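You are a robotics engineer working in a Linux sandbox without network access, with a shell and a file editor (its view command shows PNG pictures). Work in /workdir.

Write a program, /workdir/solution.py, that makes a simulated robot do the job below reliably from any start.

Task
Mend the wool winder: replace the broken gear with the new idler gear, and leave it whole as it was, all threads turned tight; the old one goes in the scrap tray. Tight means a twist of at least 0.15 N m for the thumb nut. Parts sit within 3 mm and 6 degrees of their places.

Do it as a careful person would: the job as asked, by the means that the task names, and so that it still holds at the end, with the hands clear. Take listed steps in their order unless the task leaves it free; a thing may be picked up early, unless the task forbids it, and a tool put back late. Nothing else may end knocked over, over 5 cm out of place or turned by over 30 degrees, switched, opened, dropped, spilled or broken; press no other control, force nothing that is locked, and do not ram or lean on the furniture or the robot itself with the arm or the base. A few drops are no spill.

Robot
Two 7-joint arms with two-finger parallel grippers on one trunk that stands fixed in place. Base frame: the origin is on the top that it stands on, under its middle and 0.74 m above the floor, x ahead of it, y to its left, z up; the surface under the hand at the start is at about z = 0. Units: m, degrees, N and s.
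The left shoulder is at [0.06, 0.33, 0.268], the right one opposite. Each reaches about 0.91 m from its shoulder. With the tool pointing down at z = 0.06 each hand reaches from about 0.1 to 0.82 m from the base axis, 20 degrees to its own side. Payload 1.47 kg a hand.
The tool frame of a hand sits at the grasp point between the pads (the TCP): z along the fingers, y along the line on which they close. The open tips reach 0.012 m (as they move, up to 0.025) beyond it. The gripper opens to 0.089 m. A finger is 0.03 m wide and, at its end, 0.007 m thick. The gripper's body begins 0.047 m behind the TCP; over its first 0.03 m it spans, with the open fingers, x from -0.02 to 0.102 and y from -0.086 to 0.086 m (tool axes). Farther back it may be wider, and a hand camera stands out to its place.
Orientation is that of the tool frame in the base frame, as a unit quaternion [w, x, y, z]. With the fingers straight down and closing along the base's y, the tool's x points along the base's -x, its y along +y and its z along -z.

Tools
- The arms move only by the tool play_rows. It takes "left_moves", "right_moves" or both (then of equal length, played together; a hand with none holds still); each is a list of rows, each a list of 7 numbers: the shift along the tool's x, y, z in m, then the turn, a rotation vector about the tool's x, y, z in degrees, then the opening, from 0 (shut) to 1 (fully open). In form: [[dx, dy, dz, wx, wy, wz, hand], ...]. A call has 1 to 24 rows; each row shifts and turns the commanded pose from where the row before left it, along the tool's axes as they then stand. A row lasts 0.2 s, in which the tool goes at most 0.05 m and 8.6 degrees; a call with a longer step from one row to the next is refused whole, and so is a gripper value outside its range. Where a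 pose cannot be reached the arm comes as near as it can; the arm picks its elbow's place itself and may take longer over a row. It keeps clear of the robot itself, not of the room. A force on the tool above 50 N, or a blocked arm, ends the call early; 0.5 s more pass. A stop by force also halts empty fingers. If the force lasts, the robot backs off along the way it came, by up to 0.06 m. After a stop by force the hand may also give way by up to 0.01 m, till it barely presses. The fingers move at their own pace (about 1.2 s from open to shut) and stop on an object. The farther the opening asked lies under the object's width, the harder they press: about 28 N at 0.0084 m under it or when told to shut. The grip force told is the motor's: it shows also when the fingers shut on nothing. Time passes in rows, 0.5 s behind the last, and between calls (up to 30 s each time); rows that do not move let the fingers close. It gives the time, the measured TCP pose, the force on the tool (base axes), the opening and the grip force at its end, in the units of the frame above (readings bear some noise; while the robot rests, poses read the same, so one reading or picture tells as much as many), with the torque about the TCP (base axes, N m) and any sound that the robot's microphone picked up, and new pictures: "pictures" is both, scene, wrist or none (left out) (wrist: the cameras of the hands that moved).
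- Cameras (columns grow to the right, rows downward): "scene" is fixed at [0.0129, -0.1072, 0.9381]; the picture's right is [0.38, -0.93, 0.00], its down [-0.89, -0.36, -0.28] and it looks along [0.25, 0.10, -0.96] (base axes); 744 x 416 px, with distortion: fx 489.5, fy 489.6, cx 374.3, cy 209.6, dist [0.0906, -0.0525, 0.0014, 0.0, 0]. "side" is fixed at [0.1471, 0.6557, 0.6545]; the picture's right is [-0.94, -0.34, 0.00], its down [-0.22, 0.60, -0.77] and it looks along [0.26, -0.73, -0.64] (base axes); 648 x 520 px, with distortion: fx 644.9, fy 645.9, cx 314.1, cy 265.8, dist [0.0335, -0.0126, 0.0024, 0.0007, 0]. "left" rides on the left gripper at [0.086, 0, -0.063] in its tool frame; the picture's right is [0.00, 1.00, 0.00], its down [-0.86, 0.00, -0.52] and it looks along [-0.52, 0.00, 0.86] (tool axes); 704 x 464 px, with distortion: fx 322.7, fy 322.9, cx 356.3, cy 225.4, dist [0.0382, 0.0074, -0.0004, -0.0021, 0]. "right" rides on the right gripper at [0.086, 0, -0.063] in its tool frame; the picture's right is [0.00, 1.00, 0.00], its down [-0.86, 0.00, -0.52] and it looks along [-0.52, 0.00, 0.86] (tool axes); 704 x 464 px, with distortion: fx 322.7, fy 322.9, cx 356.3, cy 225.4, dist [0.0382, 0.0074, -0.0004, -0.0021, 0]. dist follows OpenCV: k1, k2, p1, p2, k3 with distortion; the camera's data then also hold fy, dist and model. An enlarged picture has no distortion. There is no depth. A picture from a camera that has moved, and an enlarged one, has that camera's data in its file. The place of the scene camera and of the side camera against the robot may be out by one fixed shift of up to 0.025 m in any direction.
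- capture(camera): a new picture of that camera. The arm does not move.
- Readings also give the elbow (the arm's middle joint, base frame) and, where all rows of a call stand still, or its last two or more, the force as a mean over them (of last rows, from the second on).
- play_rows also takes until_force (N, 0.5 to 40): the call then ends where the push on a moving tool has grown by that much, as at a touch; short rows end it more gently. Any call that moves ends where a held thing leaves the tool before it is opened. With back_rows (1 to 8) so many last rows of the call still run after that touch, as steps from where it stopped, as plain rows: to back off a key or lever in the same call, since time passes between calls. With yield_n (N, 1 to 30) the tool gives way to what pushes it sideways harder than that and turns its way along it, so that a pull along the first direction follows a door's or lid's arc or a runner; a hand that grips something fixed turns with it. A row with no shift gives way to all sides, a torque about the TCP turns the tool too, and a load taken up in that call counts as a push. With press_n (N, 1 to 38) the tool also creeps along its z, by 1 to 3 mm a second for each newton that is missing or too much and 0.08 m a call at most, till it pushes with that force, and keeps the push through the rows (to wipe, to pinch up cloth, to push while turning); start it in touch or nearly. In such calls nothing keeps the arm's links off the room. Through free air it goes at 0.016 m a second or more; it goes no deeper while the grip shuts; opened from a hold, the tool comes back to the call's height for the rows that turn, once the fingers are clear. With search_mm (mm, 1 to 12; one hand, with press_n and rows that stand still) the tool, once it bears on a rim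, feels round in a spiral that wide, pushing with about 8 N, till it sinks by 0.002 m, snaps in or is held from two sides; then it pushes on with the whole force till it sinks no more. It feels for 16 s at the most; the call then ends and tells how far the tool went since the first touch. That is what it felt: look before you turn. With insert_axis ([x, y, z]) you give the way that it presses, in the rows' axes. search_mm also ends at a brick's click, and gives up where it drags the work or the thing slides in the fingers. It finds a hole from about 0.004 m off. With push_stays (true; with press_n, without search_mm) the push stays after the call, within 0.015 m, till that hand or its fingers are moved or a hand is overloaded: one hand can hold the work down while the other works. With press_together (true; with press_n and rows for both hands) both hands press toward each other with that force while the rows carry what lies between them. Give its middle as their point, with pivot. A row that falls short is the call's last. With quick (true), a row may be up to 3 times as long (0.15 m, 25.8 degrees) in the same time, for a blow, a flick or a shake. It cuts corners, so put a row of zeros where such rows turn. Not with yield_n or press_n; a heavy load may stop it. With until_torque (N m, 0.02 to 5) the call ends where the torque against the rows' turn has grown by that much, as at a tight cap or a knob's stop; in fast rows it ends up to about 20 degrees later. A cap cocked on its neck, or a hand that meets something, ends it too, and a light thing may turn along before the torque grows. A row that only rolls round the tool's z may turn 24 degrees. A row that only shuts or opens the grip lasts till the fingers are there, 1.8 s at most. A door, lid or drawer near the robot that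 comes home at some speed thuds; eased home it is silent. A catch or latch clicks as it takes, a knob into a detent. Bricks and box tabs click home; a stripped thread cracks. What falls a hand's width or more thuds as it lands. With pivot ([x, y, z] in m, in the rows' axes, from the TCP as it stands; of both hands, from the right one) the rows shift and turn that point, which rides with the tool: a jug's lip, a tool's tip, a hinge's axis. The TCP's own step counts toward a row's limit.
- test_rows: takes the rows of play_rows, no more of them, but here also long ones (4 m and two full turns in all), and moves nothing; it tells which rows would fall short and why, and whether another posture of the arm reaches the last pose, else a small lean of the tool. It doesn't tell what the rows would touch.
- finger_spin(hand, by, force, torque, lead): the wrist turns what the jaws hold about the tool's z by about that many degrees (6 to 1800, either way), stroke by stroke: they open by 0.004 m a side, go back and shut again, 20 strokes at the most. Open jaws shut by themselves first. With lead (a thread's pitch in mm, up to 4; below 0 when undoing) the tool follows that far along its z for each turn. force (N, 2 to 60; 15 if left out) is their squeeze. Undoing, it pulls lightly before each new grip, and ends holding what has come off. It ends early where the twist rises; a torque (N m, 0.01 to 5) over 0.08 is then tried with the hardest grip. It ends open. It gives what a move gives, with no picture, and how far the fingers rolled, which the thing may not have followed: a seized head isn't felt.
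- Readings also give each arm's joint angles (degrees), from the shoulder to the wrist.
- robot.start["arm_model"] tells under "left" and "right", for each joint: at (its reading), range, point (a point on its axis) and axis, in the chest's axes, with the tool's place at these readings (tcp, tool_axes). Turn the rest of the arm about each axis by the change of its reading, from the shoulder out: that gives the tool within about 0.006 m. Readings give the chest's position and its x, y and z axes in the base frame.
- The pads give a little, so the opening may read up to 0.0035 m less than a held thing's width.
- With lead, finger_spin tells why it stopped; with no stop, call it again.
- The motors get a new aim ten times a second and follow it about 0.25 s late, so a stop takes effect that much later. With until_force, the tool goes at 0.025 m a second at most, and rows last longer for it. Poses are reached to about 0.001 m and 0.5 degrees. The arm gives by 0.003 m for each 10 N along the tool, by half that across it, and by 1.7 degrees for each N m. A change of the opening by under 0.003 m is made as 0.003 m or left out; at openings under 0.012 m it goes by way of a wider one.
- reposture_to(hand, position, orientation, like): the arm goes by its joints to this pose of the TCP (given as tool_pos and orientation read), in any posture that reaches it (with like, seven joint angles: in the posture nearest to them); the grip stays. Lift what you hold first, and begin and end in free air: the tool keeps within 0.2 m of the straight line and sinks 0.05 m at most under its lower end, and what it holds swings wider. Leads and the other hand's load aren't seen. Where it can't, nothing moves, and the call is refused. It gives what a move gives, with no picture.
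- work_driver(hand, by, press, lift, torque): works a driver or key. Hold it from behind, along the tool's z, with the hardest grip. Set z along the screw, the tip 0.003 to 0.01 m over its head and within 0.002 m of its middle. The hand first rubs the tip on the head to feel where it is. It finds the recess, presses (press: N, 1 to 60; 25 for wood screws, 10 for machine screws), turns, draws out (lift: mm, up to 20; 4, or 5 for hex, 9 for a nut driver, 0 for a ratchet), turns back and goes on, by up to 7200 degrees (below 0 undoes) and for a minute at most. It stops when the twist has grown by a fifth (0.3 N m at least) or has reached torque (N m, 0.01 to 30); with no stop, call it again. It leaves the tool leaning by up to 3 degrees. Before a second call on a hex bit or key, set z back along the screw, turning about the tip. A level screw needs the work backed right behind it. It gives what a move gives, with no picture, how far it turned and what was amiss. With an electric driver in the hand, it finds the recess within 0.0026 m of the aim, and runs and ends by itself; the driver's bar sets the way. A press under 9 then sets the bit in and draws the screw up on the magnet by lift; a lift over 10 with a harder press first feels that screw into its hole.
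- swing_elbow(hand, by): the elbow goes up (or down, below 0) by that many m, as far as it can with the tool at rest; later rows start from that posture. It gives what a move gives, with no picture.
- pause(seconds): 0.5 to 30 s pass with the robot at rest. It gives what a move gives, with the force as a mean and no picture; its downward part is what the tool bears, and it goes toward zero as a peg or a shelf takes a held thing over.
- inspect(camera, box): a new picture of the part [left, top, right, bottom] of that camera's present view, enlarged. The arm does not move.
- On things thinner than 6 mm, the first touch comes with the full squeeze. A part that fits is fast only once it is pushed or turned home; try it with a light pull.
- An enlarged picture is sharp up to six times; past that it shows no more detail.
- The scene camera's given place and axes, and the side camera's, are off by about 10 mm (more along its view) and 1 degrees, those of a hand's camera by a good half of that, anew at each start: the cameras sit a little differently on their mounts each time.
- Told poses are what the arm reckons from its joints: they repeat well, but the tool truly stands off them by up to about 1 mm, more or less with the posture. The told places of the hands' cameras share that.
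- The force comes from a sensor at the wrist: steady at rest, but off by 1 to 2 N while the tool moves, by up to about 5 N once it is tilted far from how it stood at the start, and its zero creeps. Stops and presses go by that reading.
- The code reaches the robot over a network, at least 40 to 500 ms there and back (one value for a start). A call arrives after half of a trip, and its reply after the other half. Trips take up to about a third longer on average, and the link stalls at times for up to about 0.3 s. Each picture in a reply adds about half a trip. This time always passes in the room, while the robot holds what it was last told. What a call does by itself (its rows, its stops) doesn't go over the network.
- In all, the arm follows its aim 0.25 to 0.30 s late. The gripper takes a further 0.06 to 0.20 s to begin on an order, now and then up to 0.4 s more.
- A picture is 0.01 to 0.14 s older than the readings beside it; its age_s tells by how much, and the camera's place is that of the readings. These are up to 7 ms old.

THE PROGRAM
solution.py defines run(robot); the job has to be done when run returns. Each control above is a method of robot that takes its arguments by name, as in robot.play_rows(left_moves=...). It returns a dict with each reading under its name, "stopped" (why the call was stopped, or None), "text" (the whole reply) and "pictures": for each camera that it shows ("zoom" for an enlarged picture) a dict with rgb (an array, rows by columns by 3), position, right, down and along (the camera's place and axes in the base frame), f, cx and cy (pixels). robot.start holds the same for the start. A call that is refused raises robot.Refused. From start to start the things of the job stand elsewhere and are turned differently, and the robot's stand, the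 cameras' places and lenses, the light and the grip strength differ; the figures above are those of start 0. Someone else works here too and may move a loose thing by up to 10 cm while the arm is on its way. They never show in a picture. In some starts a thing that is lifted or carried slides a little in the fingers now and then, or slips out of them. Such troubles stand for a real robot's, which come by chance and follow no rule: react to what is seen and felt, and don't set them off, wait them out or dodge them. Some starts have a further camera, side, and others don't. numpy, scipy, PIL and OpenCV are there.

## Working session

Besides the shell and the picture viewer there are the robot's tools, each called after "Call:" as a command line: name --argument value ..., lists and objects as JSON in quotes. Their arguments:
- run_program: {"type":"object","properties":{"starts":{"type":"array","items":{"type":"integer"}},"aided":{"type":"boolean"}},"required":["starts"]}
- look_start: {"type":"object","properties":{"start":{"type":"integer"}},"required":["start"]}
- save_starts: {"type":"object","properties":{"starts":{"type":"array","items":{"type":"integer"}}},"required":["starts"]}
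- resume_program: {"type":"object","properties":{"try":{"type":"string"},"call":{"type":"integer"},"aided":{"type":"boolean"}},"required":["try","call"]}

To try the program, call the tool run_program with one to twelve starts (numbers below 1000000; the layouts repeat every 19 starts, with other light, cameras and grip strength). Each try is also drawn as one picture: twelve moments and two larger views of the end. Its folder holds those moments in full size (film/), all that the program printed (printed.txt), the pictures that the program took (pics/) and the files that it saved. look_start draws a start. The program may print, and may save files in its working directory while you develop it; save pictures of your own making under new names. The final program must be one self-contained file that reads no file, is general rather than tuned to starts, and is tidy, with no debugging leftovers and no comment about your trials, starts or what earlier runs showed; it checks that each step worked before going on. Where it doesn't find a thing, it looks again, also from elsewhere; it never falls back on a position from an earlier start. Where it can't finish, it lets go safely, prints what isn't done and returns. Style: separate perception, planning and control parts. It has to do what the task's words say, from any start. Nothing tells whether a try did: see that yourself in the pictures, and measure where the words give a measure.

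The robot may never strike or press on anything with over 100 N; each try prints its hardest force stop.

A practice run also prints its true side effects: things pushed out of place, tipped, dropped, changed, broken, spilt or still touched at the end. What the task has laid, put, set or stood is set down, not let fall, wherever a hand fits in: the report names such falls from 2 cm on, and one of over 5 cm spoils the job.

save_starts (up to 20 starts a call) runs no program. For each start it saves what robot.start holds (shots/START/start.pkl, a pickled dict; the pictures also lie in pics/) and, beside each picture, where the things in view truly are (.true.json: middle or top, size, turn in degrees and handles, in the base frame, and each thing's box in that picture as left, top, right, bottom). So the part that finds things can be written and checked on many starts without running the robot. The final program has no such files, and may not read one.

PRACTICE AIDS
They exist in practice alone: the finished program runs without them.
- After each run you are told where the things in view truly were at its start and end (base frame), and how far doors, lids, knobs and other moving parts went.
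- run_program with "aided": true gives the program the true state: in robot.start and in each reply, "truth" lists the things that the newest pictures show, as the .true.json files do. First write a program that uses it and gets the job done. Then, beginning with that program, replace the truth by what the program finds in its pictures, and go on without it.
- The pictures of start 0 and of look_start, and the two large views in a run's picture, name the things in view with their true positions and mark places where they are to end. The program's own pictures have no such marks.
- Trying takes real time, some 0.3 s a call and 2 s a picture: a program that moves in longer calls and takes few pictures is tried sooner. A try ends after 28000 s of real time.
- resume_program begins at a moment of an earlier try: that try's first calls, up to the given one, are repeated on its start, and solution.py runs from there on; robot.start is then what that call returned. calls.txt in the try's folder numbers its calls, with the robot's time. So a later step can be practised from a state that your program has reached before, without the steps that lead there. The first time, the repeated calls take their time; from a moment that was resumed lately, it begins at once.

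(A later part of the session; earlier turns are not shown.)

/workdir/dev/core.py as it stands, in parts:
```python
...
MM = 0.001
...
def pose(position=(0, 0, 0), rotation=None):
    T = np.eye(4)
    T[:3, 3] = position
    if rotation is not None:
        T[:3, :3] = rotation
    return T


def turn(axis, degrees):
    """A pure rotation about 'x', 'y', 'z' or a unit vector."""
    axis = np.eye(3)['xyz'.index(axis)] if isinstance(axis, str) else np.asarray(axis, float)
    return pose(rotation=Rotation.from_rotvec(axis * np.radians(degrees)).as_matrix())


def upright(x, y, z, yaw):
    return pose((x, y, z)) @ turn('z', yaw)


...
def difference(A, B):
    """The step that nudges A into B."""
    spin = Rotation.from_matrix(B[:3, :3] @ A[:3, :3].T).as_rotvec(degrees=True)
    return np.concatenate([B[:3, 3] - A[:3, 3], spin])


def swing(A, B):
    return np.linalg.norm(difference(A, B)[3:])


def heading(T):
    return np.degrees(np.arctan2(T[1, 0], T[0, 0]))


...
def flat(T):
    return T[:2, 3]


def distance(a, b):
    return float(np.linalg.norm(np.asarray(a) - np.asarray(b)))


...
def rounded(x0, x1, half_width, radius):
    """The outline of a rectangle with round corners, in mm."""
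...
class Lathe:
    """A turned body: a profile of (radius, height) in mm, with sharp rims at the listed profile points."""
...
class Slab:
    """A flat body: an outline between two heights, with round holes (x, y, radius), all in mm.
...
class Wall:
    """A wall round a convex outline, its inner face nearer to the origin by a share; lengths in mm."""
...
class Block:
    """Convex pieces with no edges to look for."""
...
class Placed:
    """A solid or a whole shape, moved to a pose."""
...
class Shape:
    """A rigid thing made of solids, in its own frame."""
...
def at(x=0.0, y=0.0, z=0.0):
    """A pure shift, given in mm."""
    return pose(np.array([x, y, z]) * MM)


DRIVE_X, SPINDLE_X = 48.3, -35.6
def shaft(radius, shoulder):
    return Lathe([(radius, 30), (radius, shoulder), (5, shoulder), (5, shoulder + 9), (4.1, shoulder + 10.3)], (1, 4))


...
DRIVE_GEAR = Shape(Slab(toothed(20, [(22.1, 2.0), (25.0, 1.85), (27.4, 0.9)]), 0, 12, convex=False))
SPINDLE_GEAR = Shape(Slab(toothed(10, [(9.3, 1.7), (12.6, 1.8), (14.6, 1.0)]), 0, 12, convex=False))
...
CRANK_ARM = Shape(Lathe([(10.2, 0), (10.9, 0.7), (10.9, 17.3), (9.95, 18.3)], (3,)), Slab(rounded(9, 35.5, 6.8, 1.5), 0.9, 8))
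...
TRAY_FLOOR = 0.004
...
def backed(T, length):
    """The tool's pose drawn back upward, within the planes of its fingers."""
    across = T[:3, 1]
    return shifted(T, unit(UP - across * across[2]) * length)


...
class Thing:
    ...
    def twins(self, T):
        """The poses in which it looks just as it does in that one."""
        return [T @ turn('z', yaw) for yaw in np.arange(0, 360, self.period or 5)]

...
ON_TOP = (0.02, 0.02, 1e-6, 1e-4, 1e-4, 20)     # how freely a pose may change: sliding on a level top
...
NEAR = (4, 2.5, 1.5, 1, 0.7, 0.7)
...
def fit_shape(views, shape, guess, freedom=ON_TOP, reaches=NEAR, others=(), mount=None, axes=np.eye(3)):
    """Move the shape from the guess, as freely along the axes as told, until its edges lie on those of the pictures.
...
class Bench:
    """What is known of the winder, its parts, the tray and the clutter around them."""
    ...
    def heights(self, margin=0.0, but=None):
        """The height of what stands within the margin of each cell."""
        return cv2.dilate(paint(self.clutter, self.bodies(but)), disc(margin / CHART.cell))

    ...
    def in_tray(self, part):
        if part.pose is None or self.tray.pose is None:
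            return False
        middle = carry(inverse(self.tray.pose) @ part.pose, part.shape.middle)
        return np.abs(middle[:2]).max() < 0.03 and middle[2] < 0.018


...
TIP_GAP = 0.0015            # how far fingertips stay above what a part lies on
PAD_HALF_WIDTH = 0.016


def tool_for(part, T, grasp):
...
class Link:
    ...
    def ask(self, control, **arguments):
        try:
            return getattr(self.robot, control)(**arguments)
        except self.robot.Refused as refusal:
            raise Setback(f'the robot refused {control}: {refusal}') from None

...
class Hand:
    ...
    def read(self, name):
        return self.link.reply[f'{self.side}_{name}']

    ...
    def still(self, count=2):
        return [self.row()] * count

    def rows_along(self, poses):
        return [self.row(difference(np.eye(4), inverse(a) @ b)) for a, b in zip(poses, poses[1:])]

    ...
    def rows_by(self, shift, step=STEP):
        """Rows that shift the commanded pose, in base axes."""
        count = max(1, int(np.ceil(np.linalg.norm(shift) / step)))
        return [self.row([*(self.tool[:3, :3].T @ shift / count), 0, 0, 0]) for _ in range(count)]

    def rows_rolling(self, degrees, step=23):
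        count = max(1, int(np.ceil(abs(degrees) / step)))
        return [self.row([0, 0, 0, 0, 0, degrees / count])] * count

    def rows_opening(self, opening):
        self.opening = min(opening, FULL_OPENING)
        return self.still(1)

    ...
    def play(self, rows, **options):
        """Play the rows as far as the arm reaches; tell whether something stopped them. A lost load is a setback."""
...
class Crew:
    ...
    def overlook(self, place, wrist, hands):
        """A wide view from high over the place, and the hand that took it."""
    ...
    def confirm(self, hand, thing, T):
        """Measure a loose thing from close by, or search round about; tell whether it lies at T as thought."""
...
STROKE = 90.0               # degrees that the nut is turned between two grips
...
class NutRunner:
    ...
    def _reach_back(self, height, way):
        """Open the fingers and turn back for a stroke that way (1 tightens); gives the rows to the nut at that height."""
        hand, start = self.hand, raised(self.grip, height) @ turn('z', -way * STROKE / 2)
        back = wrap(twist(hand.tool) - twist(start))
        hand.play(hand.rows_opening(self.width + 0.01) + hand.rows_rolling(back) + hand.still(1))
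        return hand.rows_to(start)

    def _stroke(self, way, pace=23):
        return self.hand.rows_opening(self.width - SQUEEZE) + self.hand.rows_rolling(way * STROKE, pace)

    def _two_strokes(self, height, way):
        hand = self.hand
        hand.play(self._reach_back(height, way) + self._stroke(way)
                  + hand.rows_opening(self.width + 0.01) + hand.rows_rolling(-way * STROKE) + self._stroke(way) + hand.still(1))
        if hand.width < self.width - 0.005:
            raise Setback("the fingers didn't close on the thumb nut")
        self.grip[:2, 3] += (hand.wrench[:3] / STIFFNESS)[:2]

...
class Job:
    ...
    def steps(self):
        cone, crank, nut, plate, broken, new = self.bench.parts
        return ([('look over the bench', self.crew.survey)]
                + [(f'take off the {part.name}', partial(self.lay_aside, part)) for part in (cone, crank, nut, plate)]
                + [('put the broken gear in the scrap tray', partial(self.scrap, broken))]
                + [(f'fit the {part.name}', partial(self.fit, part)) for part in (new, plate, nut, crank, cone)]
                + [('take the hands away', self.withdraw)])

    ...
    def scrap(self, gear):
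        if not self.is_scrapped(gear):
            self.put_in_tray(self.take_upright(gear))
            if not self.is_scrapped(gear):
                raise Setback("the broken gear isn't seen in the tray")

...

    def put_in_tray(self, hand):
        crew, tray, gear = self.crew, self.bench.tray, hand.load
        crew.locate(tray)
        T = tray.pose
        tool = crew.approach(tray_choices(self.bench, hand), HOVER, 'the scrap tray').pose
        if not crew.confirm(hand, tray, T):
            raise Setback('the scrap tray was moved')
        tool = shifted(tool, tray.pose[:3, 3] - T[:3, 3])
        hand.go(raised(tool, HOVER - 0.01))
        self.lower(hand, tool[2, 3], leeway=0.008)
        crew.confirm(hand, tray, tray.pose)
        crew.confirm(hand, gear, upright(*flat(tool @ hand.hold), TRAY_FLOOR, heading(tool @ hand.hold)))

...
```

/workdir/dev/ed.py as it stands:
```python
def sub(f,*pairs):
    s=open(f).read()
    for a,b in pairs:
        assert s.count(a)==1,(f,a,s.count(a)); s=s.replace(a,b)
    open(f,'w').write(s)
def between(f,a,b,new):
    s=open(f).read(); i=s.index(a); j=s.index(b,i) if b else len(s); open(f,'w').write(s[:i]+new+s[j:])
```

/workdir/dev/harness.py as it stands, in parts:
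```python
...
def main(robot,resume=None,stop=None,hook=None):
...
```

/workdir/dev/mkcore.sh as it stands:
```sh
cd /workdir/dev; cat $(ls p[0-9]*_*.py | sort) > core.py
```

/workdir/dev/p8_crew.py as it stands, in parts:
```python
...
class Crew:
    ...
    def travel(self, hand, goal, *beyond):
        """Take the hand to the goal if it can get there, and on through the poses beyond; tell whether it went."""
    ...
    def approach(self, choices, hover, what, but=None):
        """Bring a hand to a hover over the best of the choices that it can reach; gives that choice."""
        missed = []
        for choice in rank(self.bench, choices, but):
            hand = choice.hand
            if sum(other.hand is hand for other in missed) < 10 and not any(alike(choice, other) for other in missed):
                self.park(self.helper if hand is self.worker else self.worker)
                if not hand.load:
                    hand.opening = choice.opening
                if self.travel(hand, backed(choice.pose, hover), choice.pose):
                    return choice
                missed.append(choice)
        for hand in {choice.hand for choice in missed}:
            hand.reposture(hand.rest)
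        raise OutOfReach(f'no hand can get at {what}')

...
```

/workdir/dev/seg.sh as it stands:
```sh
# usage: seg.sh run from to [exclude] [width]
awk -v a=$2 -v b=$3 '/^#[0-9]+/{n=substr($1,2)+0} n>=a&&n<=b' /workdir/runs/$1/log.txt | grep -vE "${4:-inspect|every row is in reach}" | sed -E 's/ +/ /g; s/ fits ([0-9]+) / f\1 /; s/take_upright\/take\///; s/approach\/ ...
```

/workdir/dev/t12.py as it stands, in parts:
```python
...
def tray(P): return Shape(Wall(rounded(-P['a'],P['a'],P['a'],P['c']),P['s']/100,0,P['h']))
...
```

Call:
resume_program --try "042_start19" --call 285 --aided true

```text
start 19: the program ran to its end; ended at 714 s after 54 calls; force stops 0; side effects: none; picture: runs/045_start19/film.png
truly, at the start (base frame, m): drive gear middle [0.365, 0.045, 0.043], turned -90.0 degrees; spindle gear middle [0.365, -0.039, 0.042], turned -90.0 degrees; idler gear middle [0.249, 0.238, 0.006], turned 18.0 degrees; bridge plate middle [0.365, 0.009, 0.036], turned -90.0 degrees; thumb nut middle [0.365, -0.003, 0.048], turned -90.0 degrees; crank middle [0.365, 0.058, 0.077], turned -90.0 degrees; winding cone middle [0.365, -0.043, 0.104], turned -90.0 degrees; broken gear middle [0.365, -0.003, 0.024], turned -90.0 degrees; dish top [0.225, -0.19, 0.004], turned -75.0 degrees; wool winder leaflet middle [0.567, 0.053, 0.133], turned -104.0 degrees; finial middle [0.355, 0.34, 0.015], turned 180.0 degrees; scrap tray middle [0.225, -0.19, 0.009], turned -75.0 degrees; padded arm middle [0.272, 0.404, 0.007], turned -93.0 degrees; bust section middle [0.408, 0.45, 0.04], turned -100.0 degrees
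truly, at the end (base frame, m): drive gear middle [0.365, 0.045, 0.043], turned -91.0 degrees; spindle gear middle [0.365, -0.039, 0.042], turned -91.0 degrees; idler gear middle [0.365, -0.003, 0.024], turned 30.0 degrees; bridge plate middle [0.365, 0.009, 0.036], turned -90.0 degrees; thumb nut middle [0.365, -0.003, 0.047], turned 28.0 degrees; crank middle [0.365, 0.058, 0.077], turned -91.0 degrees; winding cone middle [0.365, -0.043, 0.104], turned -91.0 degrees; broken gear middle [0.226, -0.189, 0.01], turned 150.0 degrees; dish top [0.225, -0.19, 0.004], turned -75.0 degrees; padded arm middle [0.274, 0.484, 0.007], turned -86.0 degrees; bust section middle [0.408, 0.45, 0.04], turned -100.0 degrees; dress form foot middle [0.335, 0.6, 0.013], turned -90.0 degrees; padded arm middle [0.272, 0.404, 0.007], turned -93.0 degrees; finial middle [0.355, 0.34, 0.015], turned 180.0 degrees; waist section middle [0.265, 0.73, 0.013], turned -105.0 degrees
DONE 340 calls
```

```bash
cd /workdir; sh dev/seg.sh 045_start19 286 340 "inspect|every row|raise_elbow|capture|click_on r" 215
```

```text
 MOVED winding cone [0.174, -0.006, 0.048] -90.0 -> [0.091, -0.046, 0.048] -90.0 0
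#288 619s fit/pick_up/go r (176.80 0.60 128.20 | -2.1 0.3 -83.5) F [ 0. -0.2 -0.1] Tz 0.000 w 51.2/0 j3 38 j7 -40
 rec cone NO (174.05 -0.80 0.00 | 0.0 0.0 89.8) d [0. 0. 0. 0. 0. 0.] score 0.00 n 349 tint 0.00 f1 0.0s mid [174.03 -5.15 48.31] T[ 91. -46. 48.] yaw -90.0 tilt 0
 cand cone [(90, -42, 90), (90, -42, 75)] 0.9s
 rec cone OK (91.97 -40.21 -0.16 | -0.6 0 88.0) d [ 2.62 -1.2 -0.16 -0.01 -0.58 5.47] score 0.84 n 292 tint 0.77 f9 0.5s mid [ 91.32 -44.57 48.15] T[ 91. -46. 48.] yaw -90.0 tilt 0
 rank 68 of 480 ('r (101.19 -42.50 65.82 | -16.0 27.1 -48.4) pen 6.1 str 0.0', (-1, 28)) 0.3s
#293 630s fit/pick_up/go r (110.80 -31.50 123.60 | -16.3 26.9 -48.5) F [ 0.2 0.7 -0.4] Tz 0.010 w 51.2/0 j3 15 j7 -103
 rec cone OK (91.04 -39.60 0.70 | 0 0 89.8) d [-0.99 0.5 0.7 0.04 -0. 1.84] score 0.81 n 228 tint 0.84 f1 0.1s mid [ 91.02 -43.99 49.01] T[ 91. -46. 48.] yaw -90.0 tilt 0
#295 634s fit/pick_up/come_down/go r (100.20 -41.40 66.40 | -16.1 27.1 -46.5) F [ 0. 1. -0.8] Tz 0.030 w 51.2/0 j3 16 j7 -111
 rec cone OK (91.24 -39.54 0.68 | 0.0 0 90.2) d [0.2 0.25 0.68 0.03 0. 0.37] score 0.78 n 109 tint 0.71 f1 0.1s mid [ 91.26 -43.91 48.99] T[ 91. -46. 48.] yaw -90.0 tilt 0
#297 636s fit/pick_up/close_on/set_opening r (100.40 -41.30 66.70 | -16.1 27.1 -46.5) F [ 0.3 0.3 -0.1] Tz 0.010 w 35.5/28 j3 16 j7 -111
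#298 637s fit/pick_up/lift r (100.40 -41.50 81.70 | -16.1 27.1 -46.5) F [ 0.2 0.7 -1.3] Tz 0.010 w 35.5/28 j3 16 j7 -109
 rank 593 of 960 ('r (195.03 80.72 66.72 | -16.1 27.1 -46.5) pen -1.2 str 0.0', '') 0.3s
#300 642s fit/take_upright/set_down/go r (200.70 88.70 105.70 | -16.0 27.1 -46.4) F [ 0.1 0.5 -0.9] Tz -0.010 w 35.5/28 j3 15 j7 -100
#301 644s fit/take_upright/set_down/lower r (201.60 88.40 78.50 | -16.1 27.1 -46.5) F [ 0.4 0.5 -1. ] Tz 0.000 w 35.5/28 j3 15 j7 -102
#302 648s fit/take_upright/set_down/lower/feel_down r (201.70 89.00 66.50 | -16.1 27.1 -46.5) F [0. 0.4 0.3] Tz 0.010 w 35.5/28 j3 15 j7 -103 TOUCH
#303 649s fit/take_upright/set_down/lower/let_go r (201.70 89.00 66.50 | -16.1 27.1 -46.5) F [ 0. 0.6 -0.3] Tz 0.000 w 44.4/0 j3 15 j7 -103
#304 653s fit/take_upright/set_down/lower/let_go r (210.90 100.20 125.10 | -16.1 27.1 -46.5) F [ 0. 0.7 -0.6] Tz 0.010 w 44.4/0 j3 15 j7 -98
 rec cone NO (187.23 84.46 -0.01 | 0 0 85.5) d [ 1.24 2.11 -0.01 0.01 -0. -4.65] score 0.13 n 309 tint 0.72 f1 0.1s mid [186.89 80.11 48.3 ] T[193. 86. 48.] yaw -90.0 tilt 0
 cand cone [(191, 90, 98)] 0.6s
 rec cone OK (193.19 91.88 0.33 | -3.2 -1.3 97.4) d [ 3.01 2.2 0.33 1.94 -2.85 -7.62] score 0.73 n 309 tint 0.89 f9 0.5s mid [191.24 86.1 48.45] T[193. 86. 48.] yaw -90.0 tilt 0
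 rank 306 of 480 ('r (193.88 92.24 68.46 | 2.3 0.0 104.6) pen 1.2 str 0.7', (1, 0)) 0.1s
#309 664s fit/pick_up/go r (199.90 95.20 134.00 | -2.6 7.4 161.1) F [ 0.3 -0.2 -0.2] Tz 0.000 w 51.2/0 j3 38 j7 103
#310 667s fit/pick_up/go r (196.70 92.70 128.60 | 2.1 0.1 104.5) F [ 0.1 0.1 -0.3] Tz 0.000 w 51.2/0 j3 35 j7 148
 rec cone OK (192.75 90.33 -0.13 | 0.0 0.0 89.6) d [-0.45 -1.46 -0.13 -0. 0. -7.86] score 0.90 n 320 tint 0.85 f1 0.1s mid [192.71 85.99 48.18] T[193. 86. 48.] yaw -90.0 tilt 0
#312 672s fit/pick_up/come_down/go r (192.40 90.80 67.60 | 2.3 -0.1 96.9) F [ 0.2 0.2 -0.4] Tz 0.000 w 51.2/0 j3 33 j7 160
 rec cone OK (192.81 90.74 -0.50 | 0 0.0 89.9) d [ 0.04 0.46 -0.5 -0.01 -0. 0.3 ] score 0.87 n 250 tint 0.86 f1 0.1s mid [192.8 86.4 47.81] T[193. 86. 48.] yaw -90.0 tilt 0
#314 674s fit/pick_up/close_on/set_opening r (192.50 90.90 67.90 | 2.3 -0.1 96.9) F [0. 0.1 0. ] Tz -0.010 w 35.2/28 j3 33 j7 160
#315 675s fit/pick_up/lift r (193.00 91.30 82.30 | 2.3 -0.1 96.9) F [ 0. 0. -0.9] Tz 0.000 w 35.2/28 j3 33 j7 159
 rank 1 of 1 ('r (365.49 -37.81 123.86 | 2.3 -0.1 96.8) pen 57.7 str 0.4', '') 0.0s
#317 678s fit/go r (366.90 -38.10 153.30 | 2.4 -0.1 96.5) F [ 0.1 0.3 -0.8] Tz 0.000 w 35.2/28 j3 20 j7 124
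 rec cone OK (365.58 -38.49 85.48 | 0.1 0.1 89.3) d [-0.45 0.25 0.04 -0.12 -0.03 -0.16] score 0.82 n 221 tint 0.82 f1 0.0s mid [365.64 -42.72 133.81] T[366. -43. 134.] yaw -91.0 tilt 0
 fit winder (364.65 -2.88 0.23 | 0.0 0.0 89.7) score 0.82 n 96 mount 
#320 681s fit/go r (365.70 -38.30 150.90 | 2.5 -0.2 97.1) F [ 0.1 0.1 -1.3] Tz 0.000 w 35.2/28 j3 20 j7 124
#321 682s fit/ease_on r (364.90 -38.70 140.70 | 2.4 -0.1 97.1) F [ 0.1 -0.1 0.1] Tz 0.000 w 35.2/28 j3 20 j7 124
#322 686s fit/ease_on/feel_down r (365.30 -38.30 125.00 | 2.4 -0.1 97.1) F [0.4 0.2 1.1] Tz 0.000 w 35.2/28 j3 20 j7 125 TOUCH
#330 697s fit/click_on/relax r (364.90 -38.40 123.80 | 1.9 -0.4 97.0) F [1.3 1.3 8.1] Tz -0.010 w 35.2/28 j3 20 j7 125
#331 699s fit/click_on/relax r (364.70 -38.80 123.90 | 1.9 -0.4 97.0) F [2. 1.9 2.3] Tz -0.010 w 35.2/27 j3 20 j7 125
#332 700s fit/click_on/relax r (364.70 -38.70 123.90 | 1.9 -0.4 97.0) F [2.6 1.3 0.6] Tz -0.010 w 35.2/28 j3 20 j7 125
#333 702s fit/let_go r (363.80 -39.80 123.90 | 2.4 -0.3 97.1) F [0.1 0.1 0.6] Tz 0.000 w 43.9/0 j3 20 j7 124
#334 705s fit/let_go r (366.30 -39.60 183.50 | 2.3 -0.4 97.0) F [0. 0.5 0.6] Tz 0.000 w 43.9/0 j3 20 j7 123
 rec cone OK (364.31 -38.43 55.78 | 0.2 0 88.7) d [-0.16 0.04 -0.46 0.03 0.15 -0.97] score 0.83 n 321 tint 0.82 f1 0.1s mid [364.36 -42.8 104.09] T[365. -43. 104.] yaw -91.0 tilt 0
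=== step 11 take the hands away call 336 real 170 cpu 13
#338 711s withdraw/park/travel/go r (269.70 -520.10 400.70 | 0.2 0.1 -179.8) F [-0.2 0.3 1. ] Tz -0.010 w 43.9/0 j3 -36 j7 -3
```

```bash
cd /workdir/dev; cat > e.py <<'EOF'
from ed import *
sub('p8_crew.py',
("if self.travel(hand, backed(choice.pose, hover), choice.pose):","if self.travel(hand, (raised if hand.load else backed)(choice.pose, hover), choice.pose):"))
EOF
python3 e.py; sh mkcore.sh; cd ..; sed -n '500,505p' runs/044_start32/calls.txt | cut -c1-150; cat > solution.py <<'EOF'
import sys; sys.path.insert(0,'/workdir/dev')
import harness, numpy as np
def hook(job,P):
    c=job.bench.parts[0]; c.pose=None; c.last_seen=np.array([0.3,-0.43]); h=job.crew.worker; h.opening=h.width; P.n=503
def run(robot): harness.main(robot,resume='/workdir/runs/042_start32/state10.pkl',hook=hook)
EOF
```

```text
500 1055.4 s capture
501 1055.9 s test_rows
502 1059.1 s play_rows
503 1060.9 s swing_elbow
504 1061.2 s capture
505 1062.7 s inspect
```

Call:
resume_program --try "044_start32" --call 503 --aided true

```text
start 32: the program ran to its end; ended at 1262 s after 92 calls; force stops 0; side effects: none; picture: runs/046_start32/film.png
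truly, at the start (base frame, m): drive gear middle [0.365, 0.045, 0.043], turned -90.0 degrees; spindle gear middle [0.365, -0.039, 0.042], turned -90.0 degrees; idler gear middle [0.185, 0.271, 0.006], turned -157.0 degrees; bridge plate middle [0.365, 0.009, 0.036], turned -90.0 degrees; thumb nut middle [0.365, -0.003, 0.048], turned -90.0 degrees; crank middle [0.365, 0.058, 0.077], turned -90.0 degrees; winding cone middle [0.365, -0.043, 0.104], turned -90.0 degrees; broken gear middle [0.365, -0.003, 0.024], turned -90.0 degrees; dish top [0.331, -0.212, 0.004], turned -84.0 degrees; wool winder leaflet middle [0.575, -0.129, 0.133], turned -96.0 degrees; scrap tray middle [0.331, -0.212, 0.009], turned -84.0 degrees; finial middle [0.355, 0.34, 0.015], turned 180.0 degrees; padded arm middle [0.272, 0.404, 0.007], turned -93.0 degrees; bust section middle [0.408, 0.45, 0.04], turned -100.0 degrees
truly, at the end (base frame, m): drive gear middle [0.365, 0.045, 0.043], turned -91.0 degrees; spindle gear middle [0.365, -0.039, 0.042], turned -91.0 degrees; idler gear middle [0.365, -0.003, 0.024], turned -130.0 degrees; bridge plate middle [0.365, 0.009, 0.036], turned -90.0 degrees; thumb nut middle [0.365, -0.003, 0.047], turned 65.0 degrees; crank middle [0.365, 0.058, 0.077], turned -91.0 degrees; winding cone middle [0.365, -0.043, 0.104], turned -91.0 degrees; broken gear middle [0.33, -0.211, 0.01], turned -135.0 degrees; dish top [0.331, -0.213, 0.004], turned -83.0 degrees; padded arm middle [0.274, 0.484, 0.007], turned -86.0 degrees; bust section middle [0.408, 0.45, 0.04], turned -100.0 degrees; dress form foot middle [0.335, 0.6, 0.013], turned -90.0 degrees; padded arm middle [0.272, 0.404, 0.007], turned -93.0 degrees; finial middle [0.355, 0.34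, 0.015], turned 180.0 degrees; waist section middle [0.265, 0.73, 0.013], turned -105.0 degrees
DONE 595 calls
```

```bash
cd /workdir; sh dev/seg.sh 046_start32 503 575 "inspect|every row|raise_elbow|capture|click_on r|let_go|lift r|lower r" 215
```

```text
#505 1077s fit/locate/find/overlook/go r (317.70 -429.10 362.30 | 0.2 21.8 177.6) F [-0.3 0. 0. ] Tz 0.040 w 88.8/0 j3 -15 j7 -7
 cand cone [(270, -152, 82), (203, -198, -38), (476, -240, 180)] 1.0s
 rec cone NO (276.19 -77.81 36.49 | 142.1 73.4 36.2) d [ 2.13 55.34 36.49 76.26 94.99 -88.45] score 0.41 n 428 tint 0.76 f9 0.6s mid [ 263.28 -124.09 29.79] T[ 266. -120. 21.] yaw 142.0 tilt 114
 rec cone NO (219.30 -209.16 83.08 | 180.0 -30.0 180.0) d [ 15.04 -10.71 83.08 -39. -145.55 10.45] score 0.18 n 18 tint 0.00 f9 0.2s mid [ 198.91 -209.16 39.07] T[ 266. -120. 21.] yaw 142.0 tilt 114
 rec cone NO (481.64 -236.64 8.59 | -10.7 20.0 85.8) d [ 7.27 4.61 8.59 -9.59 -22.81 -83.61] score 0.25 n 364 tint 0.30 f9 0.5s mid [ 473.56 -223.89 54.69] T[ 266. -120. 21.] yaw 142.0 tilt 114
 rank 24 of 54 ('r (302.49 -413.00 362.08 | 0.0 22.0 -102.6) pen 0.0 str 0.3', '') 0.0s
#512 1097s fit/locate/find/overlook/go r (302.40 -412.90 362.20 | 0.3 22.0 -102.8) F [ 0.3 -0.3 -0.2] Tz 0.070 w 88.8/0 j3 -37 j7 -77
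 cand cone [(476, -243, -120), (53, -484, 45)] 1.0s
 rec cone NO (489.46 -233.70 -22.11 | 5.0 0.9 -113.7) d [ 11.93 6.47 -22.11 -2.08 -4.7 21.2 ] score 0.26 n 367 tint 0.30 f9 0.5s mid [ 487.02 -228.73 26.08] T[ 266. -120. 21.] yaw 142.0 tilt 114
 rec cone NO (50.69 -491.93 10.24 | -9.3 11.6 -6.2) d [ -1.38 -9.39 10.24 -13.04 8.08 -49.97] score 0.46 n 33 tint 0.00 f9 0.5s mid [ 56.83 -484.71 57.81] T[ 266. -120. 21.] yaw 142.0 tilt 114
 rank 24 of 54 ('r (304.08 -436.69 362.08 | 0 22.0 99.5) pen 0.0 str 0.8', '') 0.0s
#518 1115s fit/locate/find/overlook/go r (303.80 -436.50 361.90 | 0.0 22.1 99.5) F [0.2 0.2 0.5] Tz -0.040 w 88.8/0 j3 35 j7 14
 cand cone [(268, -147, 7)] 0.8s
 rec cone OK (273.48 -72.20 17.96 | 73.3 65.1 -27.0) d [ 5.84 79.33 17.96 -21.17 -116.06 133.25] score 0.69 n 323 tint 0.80 f10 0.6s mid [ 262.12 -118.33 27.77] T[ 266. -120. 21.] yaw 142.0 tilt 114
 rank 96 of 108 ('r (262.76 -134.05 40.23 | 0.0 38.0 -94.7) pen 6.8 str 1.2', (-1, 38)) 0.1s
#523 1128s fit/pick_up/go r (262.00 -134.20 324.60 | -0.2 37.9 -94.7) F [ 0.3 -0.5 -0.1] Tz 0.110 w 51.5/0 j3 -8 j7 -67
#524 1132s fit/pick_up/go r (261.00 -133.20 100.80 | -0.2 37.9 -94.7) F [ 0.6 -0.5 -0.2] Tz 0.120 w 51.5/0 j3 -94 j7 -24
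 rec cone OK (280.58 -74.57 23.10 | 87.5 49.0 -18.3) d [ 6.93 -0.52 3.24 1. -17.69 -3.38] score 0.69 n 416 tint 0.82 f1 0.1s mid [ 264.24 -120. 27.79] T[ 266. -120. 21.] yaw 142.0 tilt 114
 rank 98 of 144 ('r (265.55 -133.93 39.01 | 0.0 38.0 -95.4) pen 7.4 str 1.2', (-1, 38)) 0.1s
#528 1136s fit/pick_up/go r (265.80 -134.40 98.60 | -0.3 38.3 -95.3) F [ 0.3 -0.7 -0.3] Tz 0.110 w 51.5/0 j3 -87 j7 -32
 rec cone OK (279.64 -74.32 21.96 | 85.7 52.7 -18.9) d [-0.93 0.27 -1.26 0.11 3.83 0.83] score 0.68 n 412 tint 0.82 f1 0.1s mid [ 264.3 -119.99 27.63] T[ 266. -120. 21.] yaw 142.0 tilt 114
#531 1142s fit/pick_up/come_down/go r (265.90 -134.00 39.50 | 0.2 38.3 -94.3) F [ 0.5 -0.5 -0.2] Tz 0.110 w 51.5/0 j3 -109 j7 -51
 rec cone OK (277.30 -73.96 18.35 | 78.9 62.2 -22.3) d [-2.31 0.43 -3.98 -0.08 10.17 2.32] score 0.54 n 349 tint 0.84 f1 0.1s mid [ 265.06 -120.18 26.54] T[ 266. -120. 21.] yaw 142.0 tilt 114
#533 1144s fit/pick_up/close_on/set_opening r (265.80 -133.90 39.60 | 0.2 38.3 -94.3) F [ 0.6 -0.6 0.2] Tz 0.100 w 36.3/28 j3 -109 j7 -51
 rank 507 of 960 ('r (190.95 -81.06 61.82 | -11.5 -45.9 -89.5) pen -0.6 str 0.0', '') 0.4s
#536 1151s fit/take_upright/set_down/go r (191.60 -80.20 102.60 | -12.0 -45.8 -89.2) F [ 1. -0.1 0.8] Tz -0.180 w 35.6/28 j3 -48 j7 -29
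#539 1158s fit/take_upright/set_down/lower/feel_down r (192.00 -81.00 66.70 | -12.0 -45.8 -89.2) F [0.9 0.2 1.7] Tz -0.170 w 35.6/28 j3 -36 j7 -27 TOUCH
 rec cone NO (187.95 -92.14 0.02 | 0.0 0 -76.2) d [ 1.12 0.3 0.02 -0. -0. -4.84] score 0.14 n 286 tint 0.13 f1 0.1s mid [186.91 -87.92 48.33] T[ 191. -137. 22.] yaw -179.0 tilt 110
 cand cone [] 0.4s
 rank 42 of 54 ('r (187.96 -75.29 362.08 | 0.0 22.0 -98.1) pen 0.0 str 0.9', '') 0.0s
#545 1169s fit/locate/find/overlook/go r (186.90 -75.40 361.90 | 0.3 22.1 -97.8) F [ 0.5 -0.2 0. ] Tz 0.070 w 88.8/0 j3 -22 j7 2
 cand cone [(189, -122, -45), (194, -141, -15)] 1.1s
 rec cone OK (187.33 -92.64 39.62 | 110.1 -19.9 2.0) d [ -3.17 30.13 39.62 100.75 -54.72 50. ] score 0.82 n 456 tint 0.88 f9 0.6s mid [ 190.44 -137.93 22.53] T[ 191. -137. 22.] yaw -179.0 tilt 110
 rank 82 of 144 ('r (201.79 -153.32 34.35 | 0.0 58.0 -64.4) pen 8.4 str 1.7', (-1, 58)) 0.0s
#550 1182s fit/pick_up/go r (200.80 -153.20 94.10 | -0.4 58.2 -65.0) F [ 1.2 -0.9 0.1] Tz 0.130 w 50.8/0 j3 -103 j7 -88
 rec cone OK (185.42 -91.71 42.04 | 112.2 -22.5 0.6) d [-1.93 0.74 1.37 2.03 -2.59 -0.63] score 0.69 n 432 tint 0.76 f1 0.1s mid [ 188.84 -136.41 23.5 ] T[ 191. -137. 22.] yaw -179.0 tilt 110
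#553 1188s fit/pick_up/come_down/go r (200.80 -152.40 33.50 | 0.6 58.1 -64.7) F [ 1.5 -1. 0.1] Tz 0.160 w 50.8/0 j3 -113 j7 -115
 rec cone OK (184.55 -91.09 41.70 | 111.9 -22.6 1.1) d [-0.8 0.37 0.23 -0.3 -0.04 0.36] score 0.67 n 358 tint 0.76 f1 0.1s mid [ 188.28 -135.86 23.4 ] T[ 191. -137. 22.] yaw -179.0 tilt 110
#555 1190s fit/pick_up/close_on/set_opening r (200.80 -152.40 33.50 | 0.6 58.1 -64.7) F [ 1.4 -1.3 0.2] Tz 0.130 w 35.6/28 j3 -113 j7 -115
 rank 450 of 960 ('r (188.01 -72.32 64.08 | -21.6 -47.5 -55.4) pen -1.5 str 0.0', '') 0.4s
#558 1198s fit/take_upright/set_down/go r (188.00 -71.60 104.60 | -22.0 -47.6 -54.9) F [ 0.6 -0.2 0.2] Tz -0.130 w 35.6/28 j3 -18 j7 -35
#560 1204s fit/take_upright/set_down/lower/feel_down r (188.00 -71.00 61.70 | -22.1 -47.6 -54.8) F [0.3 0. 1.4] Tz -0.110 w 35.6/28 j3 -19 j7 -36 TOUCH
 rec cone OK (186.77 -82.58 1.61 | 3.8 -1.6 44.7) d [-1.25 2.04 0.67 1.12 0.49 -1.87] score 0.64 n 304 tint 0.64 f1 0.1s mid [184.97 -88.84 49.68] T[186. -88. 48.] yaw -135.0 tilt 0
 rank 333 of 480 ('r (187.89 -84.57 68.46 | -2.3 0.0 -128.2) pen 0.2 str 0.0', (-1, 0)) 0.1s
#565 1215s fit/pick_up/go r (190.20 -85.80 128.00 | -2.3 -0.2 -128.0) F [0.3 0.2 0.5] Tz 0.000 w 51.5/0 j3 -18 j7 16
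 rec cone OK (188.27 -83.91 -0.08 | 0.0 0.0 45.5) d [ 1.15 0.39 -0.08 -0.03 0.03 0.85] score 0.86 n 323 tint 0.80 f1 0.1s mid [185.24 -86.98 48.24] T[186. -88. 48.] yaw -135.0 tilt 0
#567 1219s fit/pick_up/come_down/go r (189.30 -84.10 68.00 | -2.2 0.3 -127.4) F [0.5 0. 0.5] Tz 0.000 w 51.5/0 j3 -20 j7 15
 rec cone OK (188.42 -83.85 -0.70 | 0.0 0.0 45.3) d [ 0.14 0.03 -0.7 -0. 0.01 -0.27] score 0.88 n 309 tint 0.80 f1 0.1s mid [185.37 -86.94 47.62] T[186. -88. 48.] yaw -135.0 tilt 0
#569 1221s fit/pick_up/close_on/set_opening r (189.30 -84.00 68.20 | -2.3 0.2 -127.4) F [0.3 0.1 0.9] Tz 0.010 w 35.3/29 j3 -20 j7 15
 rank 1 of 1 ('r (365.16 -38.98 124.20 | -2.3 0.2 -82.3) pen 2.5 str 0.0', '') 0.0s
#572 1226s fit/go r (366.30 -39.00 153.20 | -2.4 0.0 -82.3) F [0.5 0.1 0.2] Tz 0.000 w 35.3/28 j3 -42 j7 -54
 rec cone OK (364.04 -39.38 86.03 | 0.0 1.0 89.7) d [-1.39 0.01 1.03 -0.75 -0.05 -0.62] score 0.82 n 247 tint 0.95 f1 0.1s mid [364.06 -42.88 134.42] T[366. -44. 133.] yaw -91.0 tilt 0
 fit winder (362.93 -3.30 -0.12 | 0.0 0 90.4) score 0.73 n 358 mount 
#575 1229s fit/go r (364.60 -40.10 150.70 | -2.5 1.0 -81.9) F [0.7 0.1 0.2] Tz 0.010 w 35.3/28 j3 -42 j7 -55
```

```bash
cd /workdir; cat dev/drops.py | head -30; for f in runs/03[0-2]*/log.txt runs/042*/log.txt; do grep -B1 MOVED $f | grep -v '^--' | awk -v f=$(echo $f | cut -d/ -f2) '/MOVED/{print f, $0}' ; done | sed -E 's/ +/ /g' | cut -c1-130 | head -60
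```

```text
"""dev only: deliberate drops"""
from harness import *
from functools import partial
def drop(job,P,name,pitch,height,place=None,yaw=None,roll=0):
    part=[p for p in job.bench.parts if p.name==name][0]
    hand=job.take_upright(part)
    if place is None:
        cs=rank(job.bench,spot_choices(job.bench,hand,hand)); cs=[c for c in cs if distance(flat(c.pose),hand.shoulder[:2])>0.36] or cs; place=flat(cs[0].pose)
    for w,sg in ((0,1),(90,1),(-90,1),(0,-1),(90,-1),(-90,-1)):
        T=pointing_down((*place,0.2),hand.facing((*place,0),w) if yaw is None else yaw,sg*pitch)@turn('x',roll)
        T=shifted(T,[*(np.array(place)-flat(T@hand.hold)),height-part.shape.bottom(T@hand.hold)])
        if job.crew.travel(hand,T): break
    else: raise Exception('no drop pose')
    hand.forget_load(); hand.set_opening(0.088); hand.play(hand.rows_by(UP*0.1)+hand.still(4))
    P.capture(camera='scene'); t=P.truth[NAMES.get(name,name)]; log('DROPPED',name,t['centre'],t.get('yaw'),t.get('tilt')); print('dropped',name,t['centre'],t.get('tilt'))
def recover(job,name):
    part=[p for p in job.bench.parts if p.name==name][0]
    job.set_down(job.take_upright(part))
def part(job,name): return [p for p in job.bench.parts if p.name==name][0]
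030_start12 MOVED thumb nut [0.315, -0.053, 0.053] -110.0 -> [0.31, -0.051, 0.057] 72.0 2
030_start15 MOVED bridge plate [0.33, -0.282, 0.005] 180.0 -> [0.251, -0.265, 0.004] -179.0 0
032_start4 MOVED winding cone [0.343, 0.173, 0.048] -90.0 -> [0.386, 0.213, 0.048] -90.0 0
032_start7 MOVED thumb nut [0.315, -0.003, 0.054] -93.0 -> [0.32, -0.004, 0.058] -93.0 0
032_start9 MOVED thumb nut [0.315, 0.047, 0.054] 151.0 -> [0.32, 0.045, 0.058] 150.0 0
042_start19 MOVED winding cone [0.174, -0.006, 0.048] -90.0 -> [0.091, -0.046, 0.048] -90.0 0
```

```bash
cd /workdir/dev; cat > e.py <<'EOF'
from ed import *
sub('p9_job.py',
("""                + [('take the hands away', self.withdraw)])""",
"""                + [('see that the broken gear is still in the tray', partial(self.check_scrap, broken)),
                   ('take the hands away', self.withdraw)])"""),
("""    def put_in_tray(self, hand):""",
"""    def check_scrap(self, gear):
        if self.bench.in_tray(gear):
            hand, _ = self.crew.overlook(flat(self.bench.tray.pose), 100, [self.crew.worker])
            for thing in (self.bench.tray, gear):
                self.crew.confirm(hand, thing, thing.pose)
        self.scrap(gear)

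    def put_in_tray(self, hand):"""))
EOF
python3 e.py; awk 'length>120{print FILENAME": "$0}' p[0-9]_*.py; sh mkcore.sh; cat > unused.py <<'EOF'
import ast,re,collections
src=open('/workdir/dev/core.py').read(); t=ast.parse(src)
names=set()
for n in ast.walk(t):
    if isinstance(n,(ast.FunctionDef,ast.ClassDef)): names.add(n.name)
    if isinstance(n,ast.Name) and isinstance(n.ctx,ast.Store): names.add(n.id)
    if isinstance(n,ast.Attribute) and isinstance(n.ctx,ast.Store): names.add(n.attr)
    if isinstance(n,ast.alias): names.add(n.asname or n.name)
loads=collections.Counter()
for n in ast.walk(t):
    if isinstance(n,ast.Name) and isinstance(n.ctx,ast.Load): loads[n.id]+=1
    if isinstance(n,ast.Attribute) and isinstance(n.ctx,ast.Load): loads[n.attr]+=1
print('unused',[n for n in names if not loads[n] and not n.startswith('__')])
for f in ast.walk(t):
    if isinstance(f,ast.FunctionDef):
        st={n.id for n in ast.walk(f) if isinstance(n,ast.Name) and isinstance(n.ctx,ast.Store)}|{a.arg for a in f.args.args}
        ld={n.id for n in ast.walk(f) if isinstance(n,ast.Name) and isinstance(n.ctx,ast.Load)}
        u=st-ld-{'_','self'}
        if u: print(f.name,u)
EOF
python3 unused.py
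```

```text
p3_things.py: CRANK_ARM = Shape(Lathe([(10.2, 0), (10.9, 0.7), (10.9, 17.3), (9.95, 18.3)], (3,)), Slab(rounded(9, 35.5, 6.8, 1.5), 0.9, 8))
p3_things.py: CRANK = Shape(CRANK_ARM, Placed(Lathe([(4.9, 8), (5, 12.3), (7.5, 17), (8, 19.35), (8, 35), (7.35, 37), (4.1, 38.5)]), at(30)))
p3_things.py: TRAY = Shape(Block(*Slab(rounded(-48, 48, 48, 12), 0, TRAY_FLOOR / MM).pieces), Wall(rounded(-50, 50, 50, 13.3), 0.05, 0, 18))
p3_things.py:         return distance(T[:3, 3], self.pose[:3, 3]) < 0.006 and min(swing(T, twin) for twin in self.twins(self.pose)) < 15
p3_things.py:     return Shape(FRAME, Placed(DRIVE_GEAR, at(DRIVE_X, 0, 18)), Placed(SPINDLE_GEAR, at(SPINDLE_X, 0, 18) @ turn('z', 90)),
p5_find.py:         fit = fit_shape(views, winder.shape, upright(x, y, 0, heading(winder.pose)), ON_TOP, NEAR[:2] + NEAR, mount=mount)
p6_plan.py:     charts = [(bench.heights(margin, but), cost) for margin, cost in ((0.018, 0), (0.012, 1), (0.006, 2), (0.003, 3), (0, 7))]
p7_control.py:         return 'every row is in reach' in self.link.ask('test_rows', **{f'{self.side}_moves': self.rows_along(poses)})['text']
p7_control.py:         self.link.act('reposture_to', hand=self.side, position=goal[:3, 3].tolist(), orientation=[w, x, y, z], like=like)
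p7_control.py:         if self.play(self.rows_by(difference(self.tool, backed(self.tool, 0.06))[:3], 0.005) + self.still(1), until_force=6):
p8_crew.py:                               FULL_OPENING, abs(off) / 10 + pitch / 3) for off in (0, 20, -20) for pitch in (0, 10, 20, 30)]
p9_job.py:     If it catches on the way, a gear is turned to and fro until its teeth mesh, and other parts feel round for the shaft."""
p9_job.py:         """Open the fingers and turn back for a stroke that way (1 tightens); gives the rows to the nut at that height."""
p9_job.py:                   + hand.rows_opening(self.width + 0.01) + hand.rows_rolling(-way * STROKE) + self._stroke(way) + hand.still(1))
p9_job.py:         """Turn on in small steps until the wrist feels the twist that is asked and some to spare; tell whether it does."""
unused ['run', '_']
edges {'eye'}
edges {'eye'}
scan {'merit'}
```

```bash
cd /workdir/dev; cat > e.py <<'EOF'
from ed import *
sub('p3_things.py',
("CRANK_ARM = Shape(Lathe([(10.2, 0), (10.9, 0.7), (10.9, 17.3), (9.95, 18.3)], (3,)), Slab(rounded(9, 35.5, 6.8, 1.5), 0.9, 8))",
 "CRANK_ARM = Shape(Lathe([(10.2, 0), (10.9, 0.7), (10.9, 17.3), (9.95, 18.3)], (3,)),\n                  Slab(rounded(9, 35.5, 6.8, 1.5), 0.9, 8))"),
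("CRANK = Shape(CRANK_ARM, Placed(Lathe([(4.9, 8), (5, 12.3), (7.5, 17), (8, 19.35), (8, 35), (7.35, 37), (4.1, 38.5)]), at(30)))",
 "CRANK_KNOB = Lathe([(4.9, 8), (5, 12.3), (7.5, 17), (8, 19.35), (8, 35), (7.35, 37), (4.1, 38.5)])\nCRANK = Shape(CRANK_ARM, Placed(CRANK_KNOB, at(30)))"),
("TRAY = Shape(Block(*Slab(rounded(-48, 48, 48, 12), 0, TRAY_FLOOR / MM).pieces), Wall(","TRAY = Shape(Block(*Slab(rounded(-48, 48, 48, 12), 0, TRAY_FLOOR / MM).pieces),\n             Wall("),
("        return distance(T[:3, 3], self.pose[:3, 3]) < 0.006 and min(swing(T, twin) for twin in self.twins(self.pose)) < 15",
 "        turned = min(swing(T, twin) for twin in self.twins(self.pose))\n        return distance(T[:3, 3], self.pose[:3, 3]) < 0.006 and turned < 15"),
("Placed(DRIVE_GEAR, at(DRIVE_X, 0, 18)), Placed(SPINDLE_GEAR, at(SPINDLE_X, 0, 18) @ turn('z', 90)),","Placed(DRIVE_GEAR, at(DRIVE_X, 0, 18)),\n                 Placed(SPINDLE_GEAR, at(SPINDLE_X, 0, 18) @ turn('z', 90)),"))
sub('p5_find.py',
("        fit = fit_shape(views, winder.shape, upright(x, y, 0, heading(winder.pose)), ON_TOP, NEAR[:2] + NEAR, mount=mount)",
 "        guess = upright(x, y, 0, heading(winder.pose))\n        fit = fit_shape(views, winder.shape, guess, ON_TOP, NEAR[:2] + NEAR, mount=mount)"))
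sub('p6_plan.py',
("    charts = [(bench.heights(margin, but), cost) for margin, cost in ((0.018, 0), (0.012, 1), (0.006, 2), (0.003, 3), (0, 7))]",
 "    charts = [(bench.heights(margin, but), cost) for margin, cost in MARGIN_COSTS]"),
("PAD_HALF_WIDTH = 0.016\n","PAD_HALF_WIDTH = 0.016\nMARGIN_COSTS = ((0.018, 0), (0.012, 1), (0.006, 2), (0.003, 3), (0, 7))     # the less room, the worse\n"))
sub('p7_control.py',
("        return 'every row is in reach' in self.link.ask('test_rows', **{f'{self.side}_moves': self.rows_along(poses)})['text']",
 "        reply = self.link.ask('test_rows', **{f'{self.side}_moves': self.rows_along(poses)})\n        return 'every row is in reach' in reply['text']"),
("position=goal[:3, 3].tolist(), orientation=[w, x, y, z], like=like)","position=goal[:3, 3].tolist(), orientation=[w, x, y, z],\n                      like=like)"),
("        if self.play(self.rows_by(difference(self.tool, backed(self.tool, 0.06))[:3], 0.005) + self.still(1), until_force=6):",
 "        away = difference(self.tool, backed(self.tool, 0.06))[:3]\n        if self.play(self.rows_by(away, 0.005) + self.still(1), until_force=6):"))
sub('p8_crew.py',
("FULL_OPENING, abs(off) / 10 + pitch / 3) for off in (0, 20, -20) for pitch in (0, 10, 20, 30)]","FULL_OPENING, abs(off) / 10 + pitch / 3)\n                       for off, pitch in product((0, 20, -20), (0, 10, 20, 30))]"))
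sub('p9_job.py',
("    If it catches on the way, a gear is turned to and fro until its teeth mesh, and other parts feel round for the shaft.",
 "    If it catches, a gear is turned to and fro until its teeth mesh, and other parts feel round for the shaft."),
("Open the fingers and turn back for a stroke that way (1 tightens); gives the rows to the nut at that height.","Open the fingers and turn back for a stroke that way (1 tightens); gives the rows to the nut's height."),
("""        hand.play(self._reach_back(height, way) + self._stroke(way)
                  + hand.rows_opening(self.width + 0.01) + hand.rows_rolling(-way * STROKE) + self._stroke(way) + hand.still(1))""",
"""        hand.play(self._reach_back(height, way) + self._stroke(way) + hand.rows_opening(self.width + 0.01)
                  + hand.rows_rolling(-way * STROKE) + self._stroke(way) + hand.still(1))"""),
("Turn on in small steps until the wrist feels the twist that is asked and some to spare; tell whether it does.","Turn on in small steps till the wrist feels the twist asked and some to spare; tell whether it does."))
EOF
python3 e.py; awk 'length>120{print FILENAME": "$0}' p[0-9]_*.py; sh mkcore.sh; cp core.py ../solution.py; cd ..; python3 -c "import solution; solution.Bench()"
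```

```text
(no output)
```

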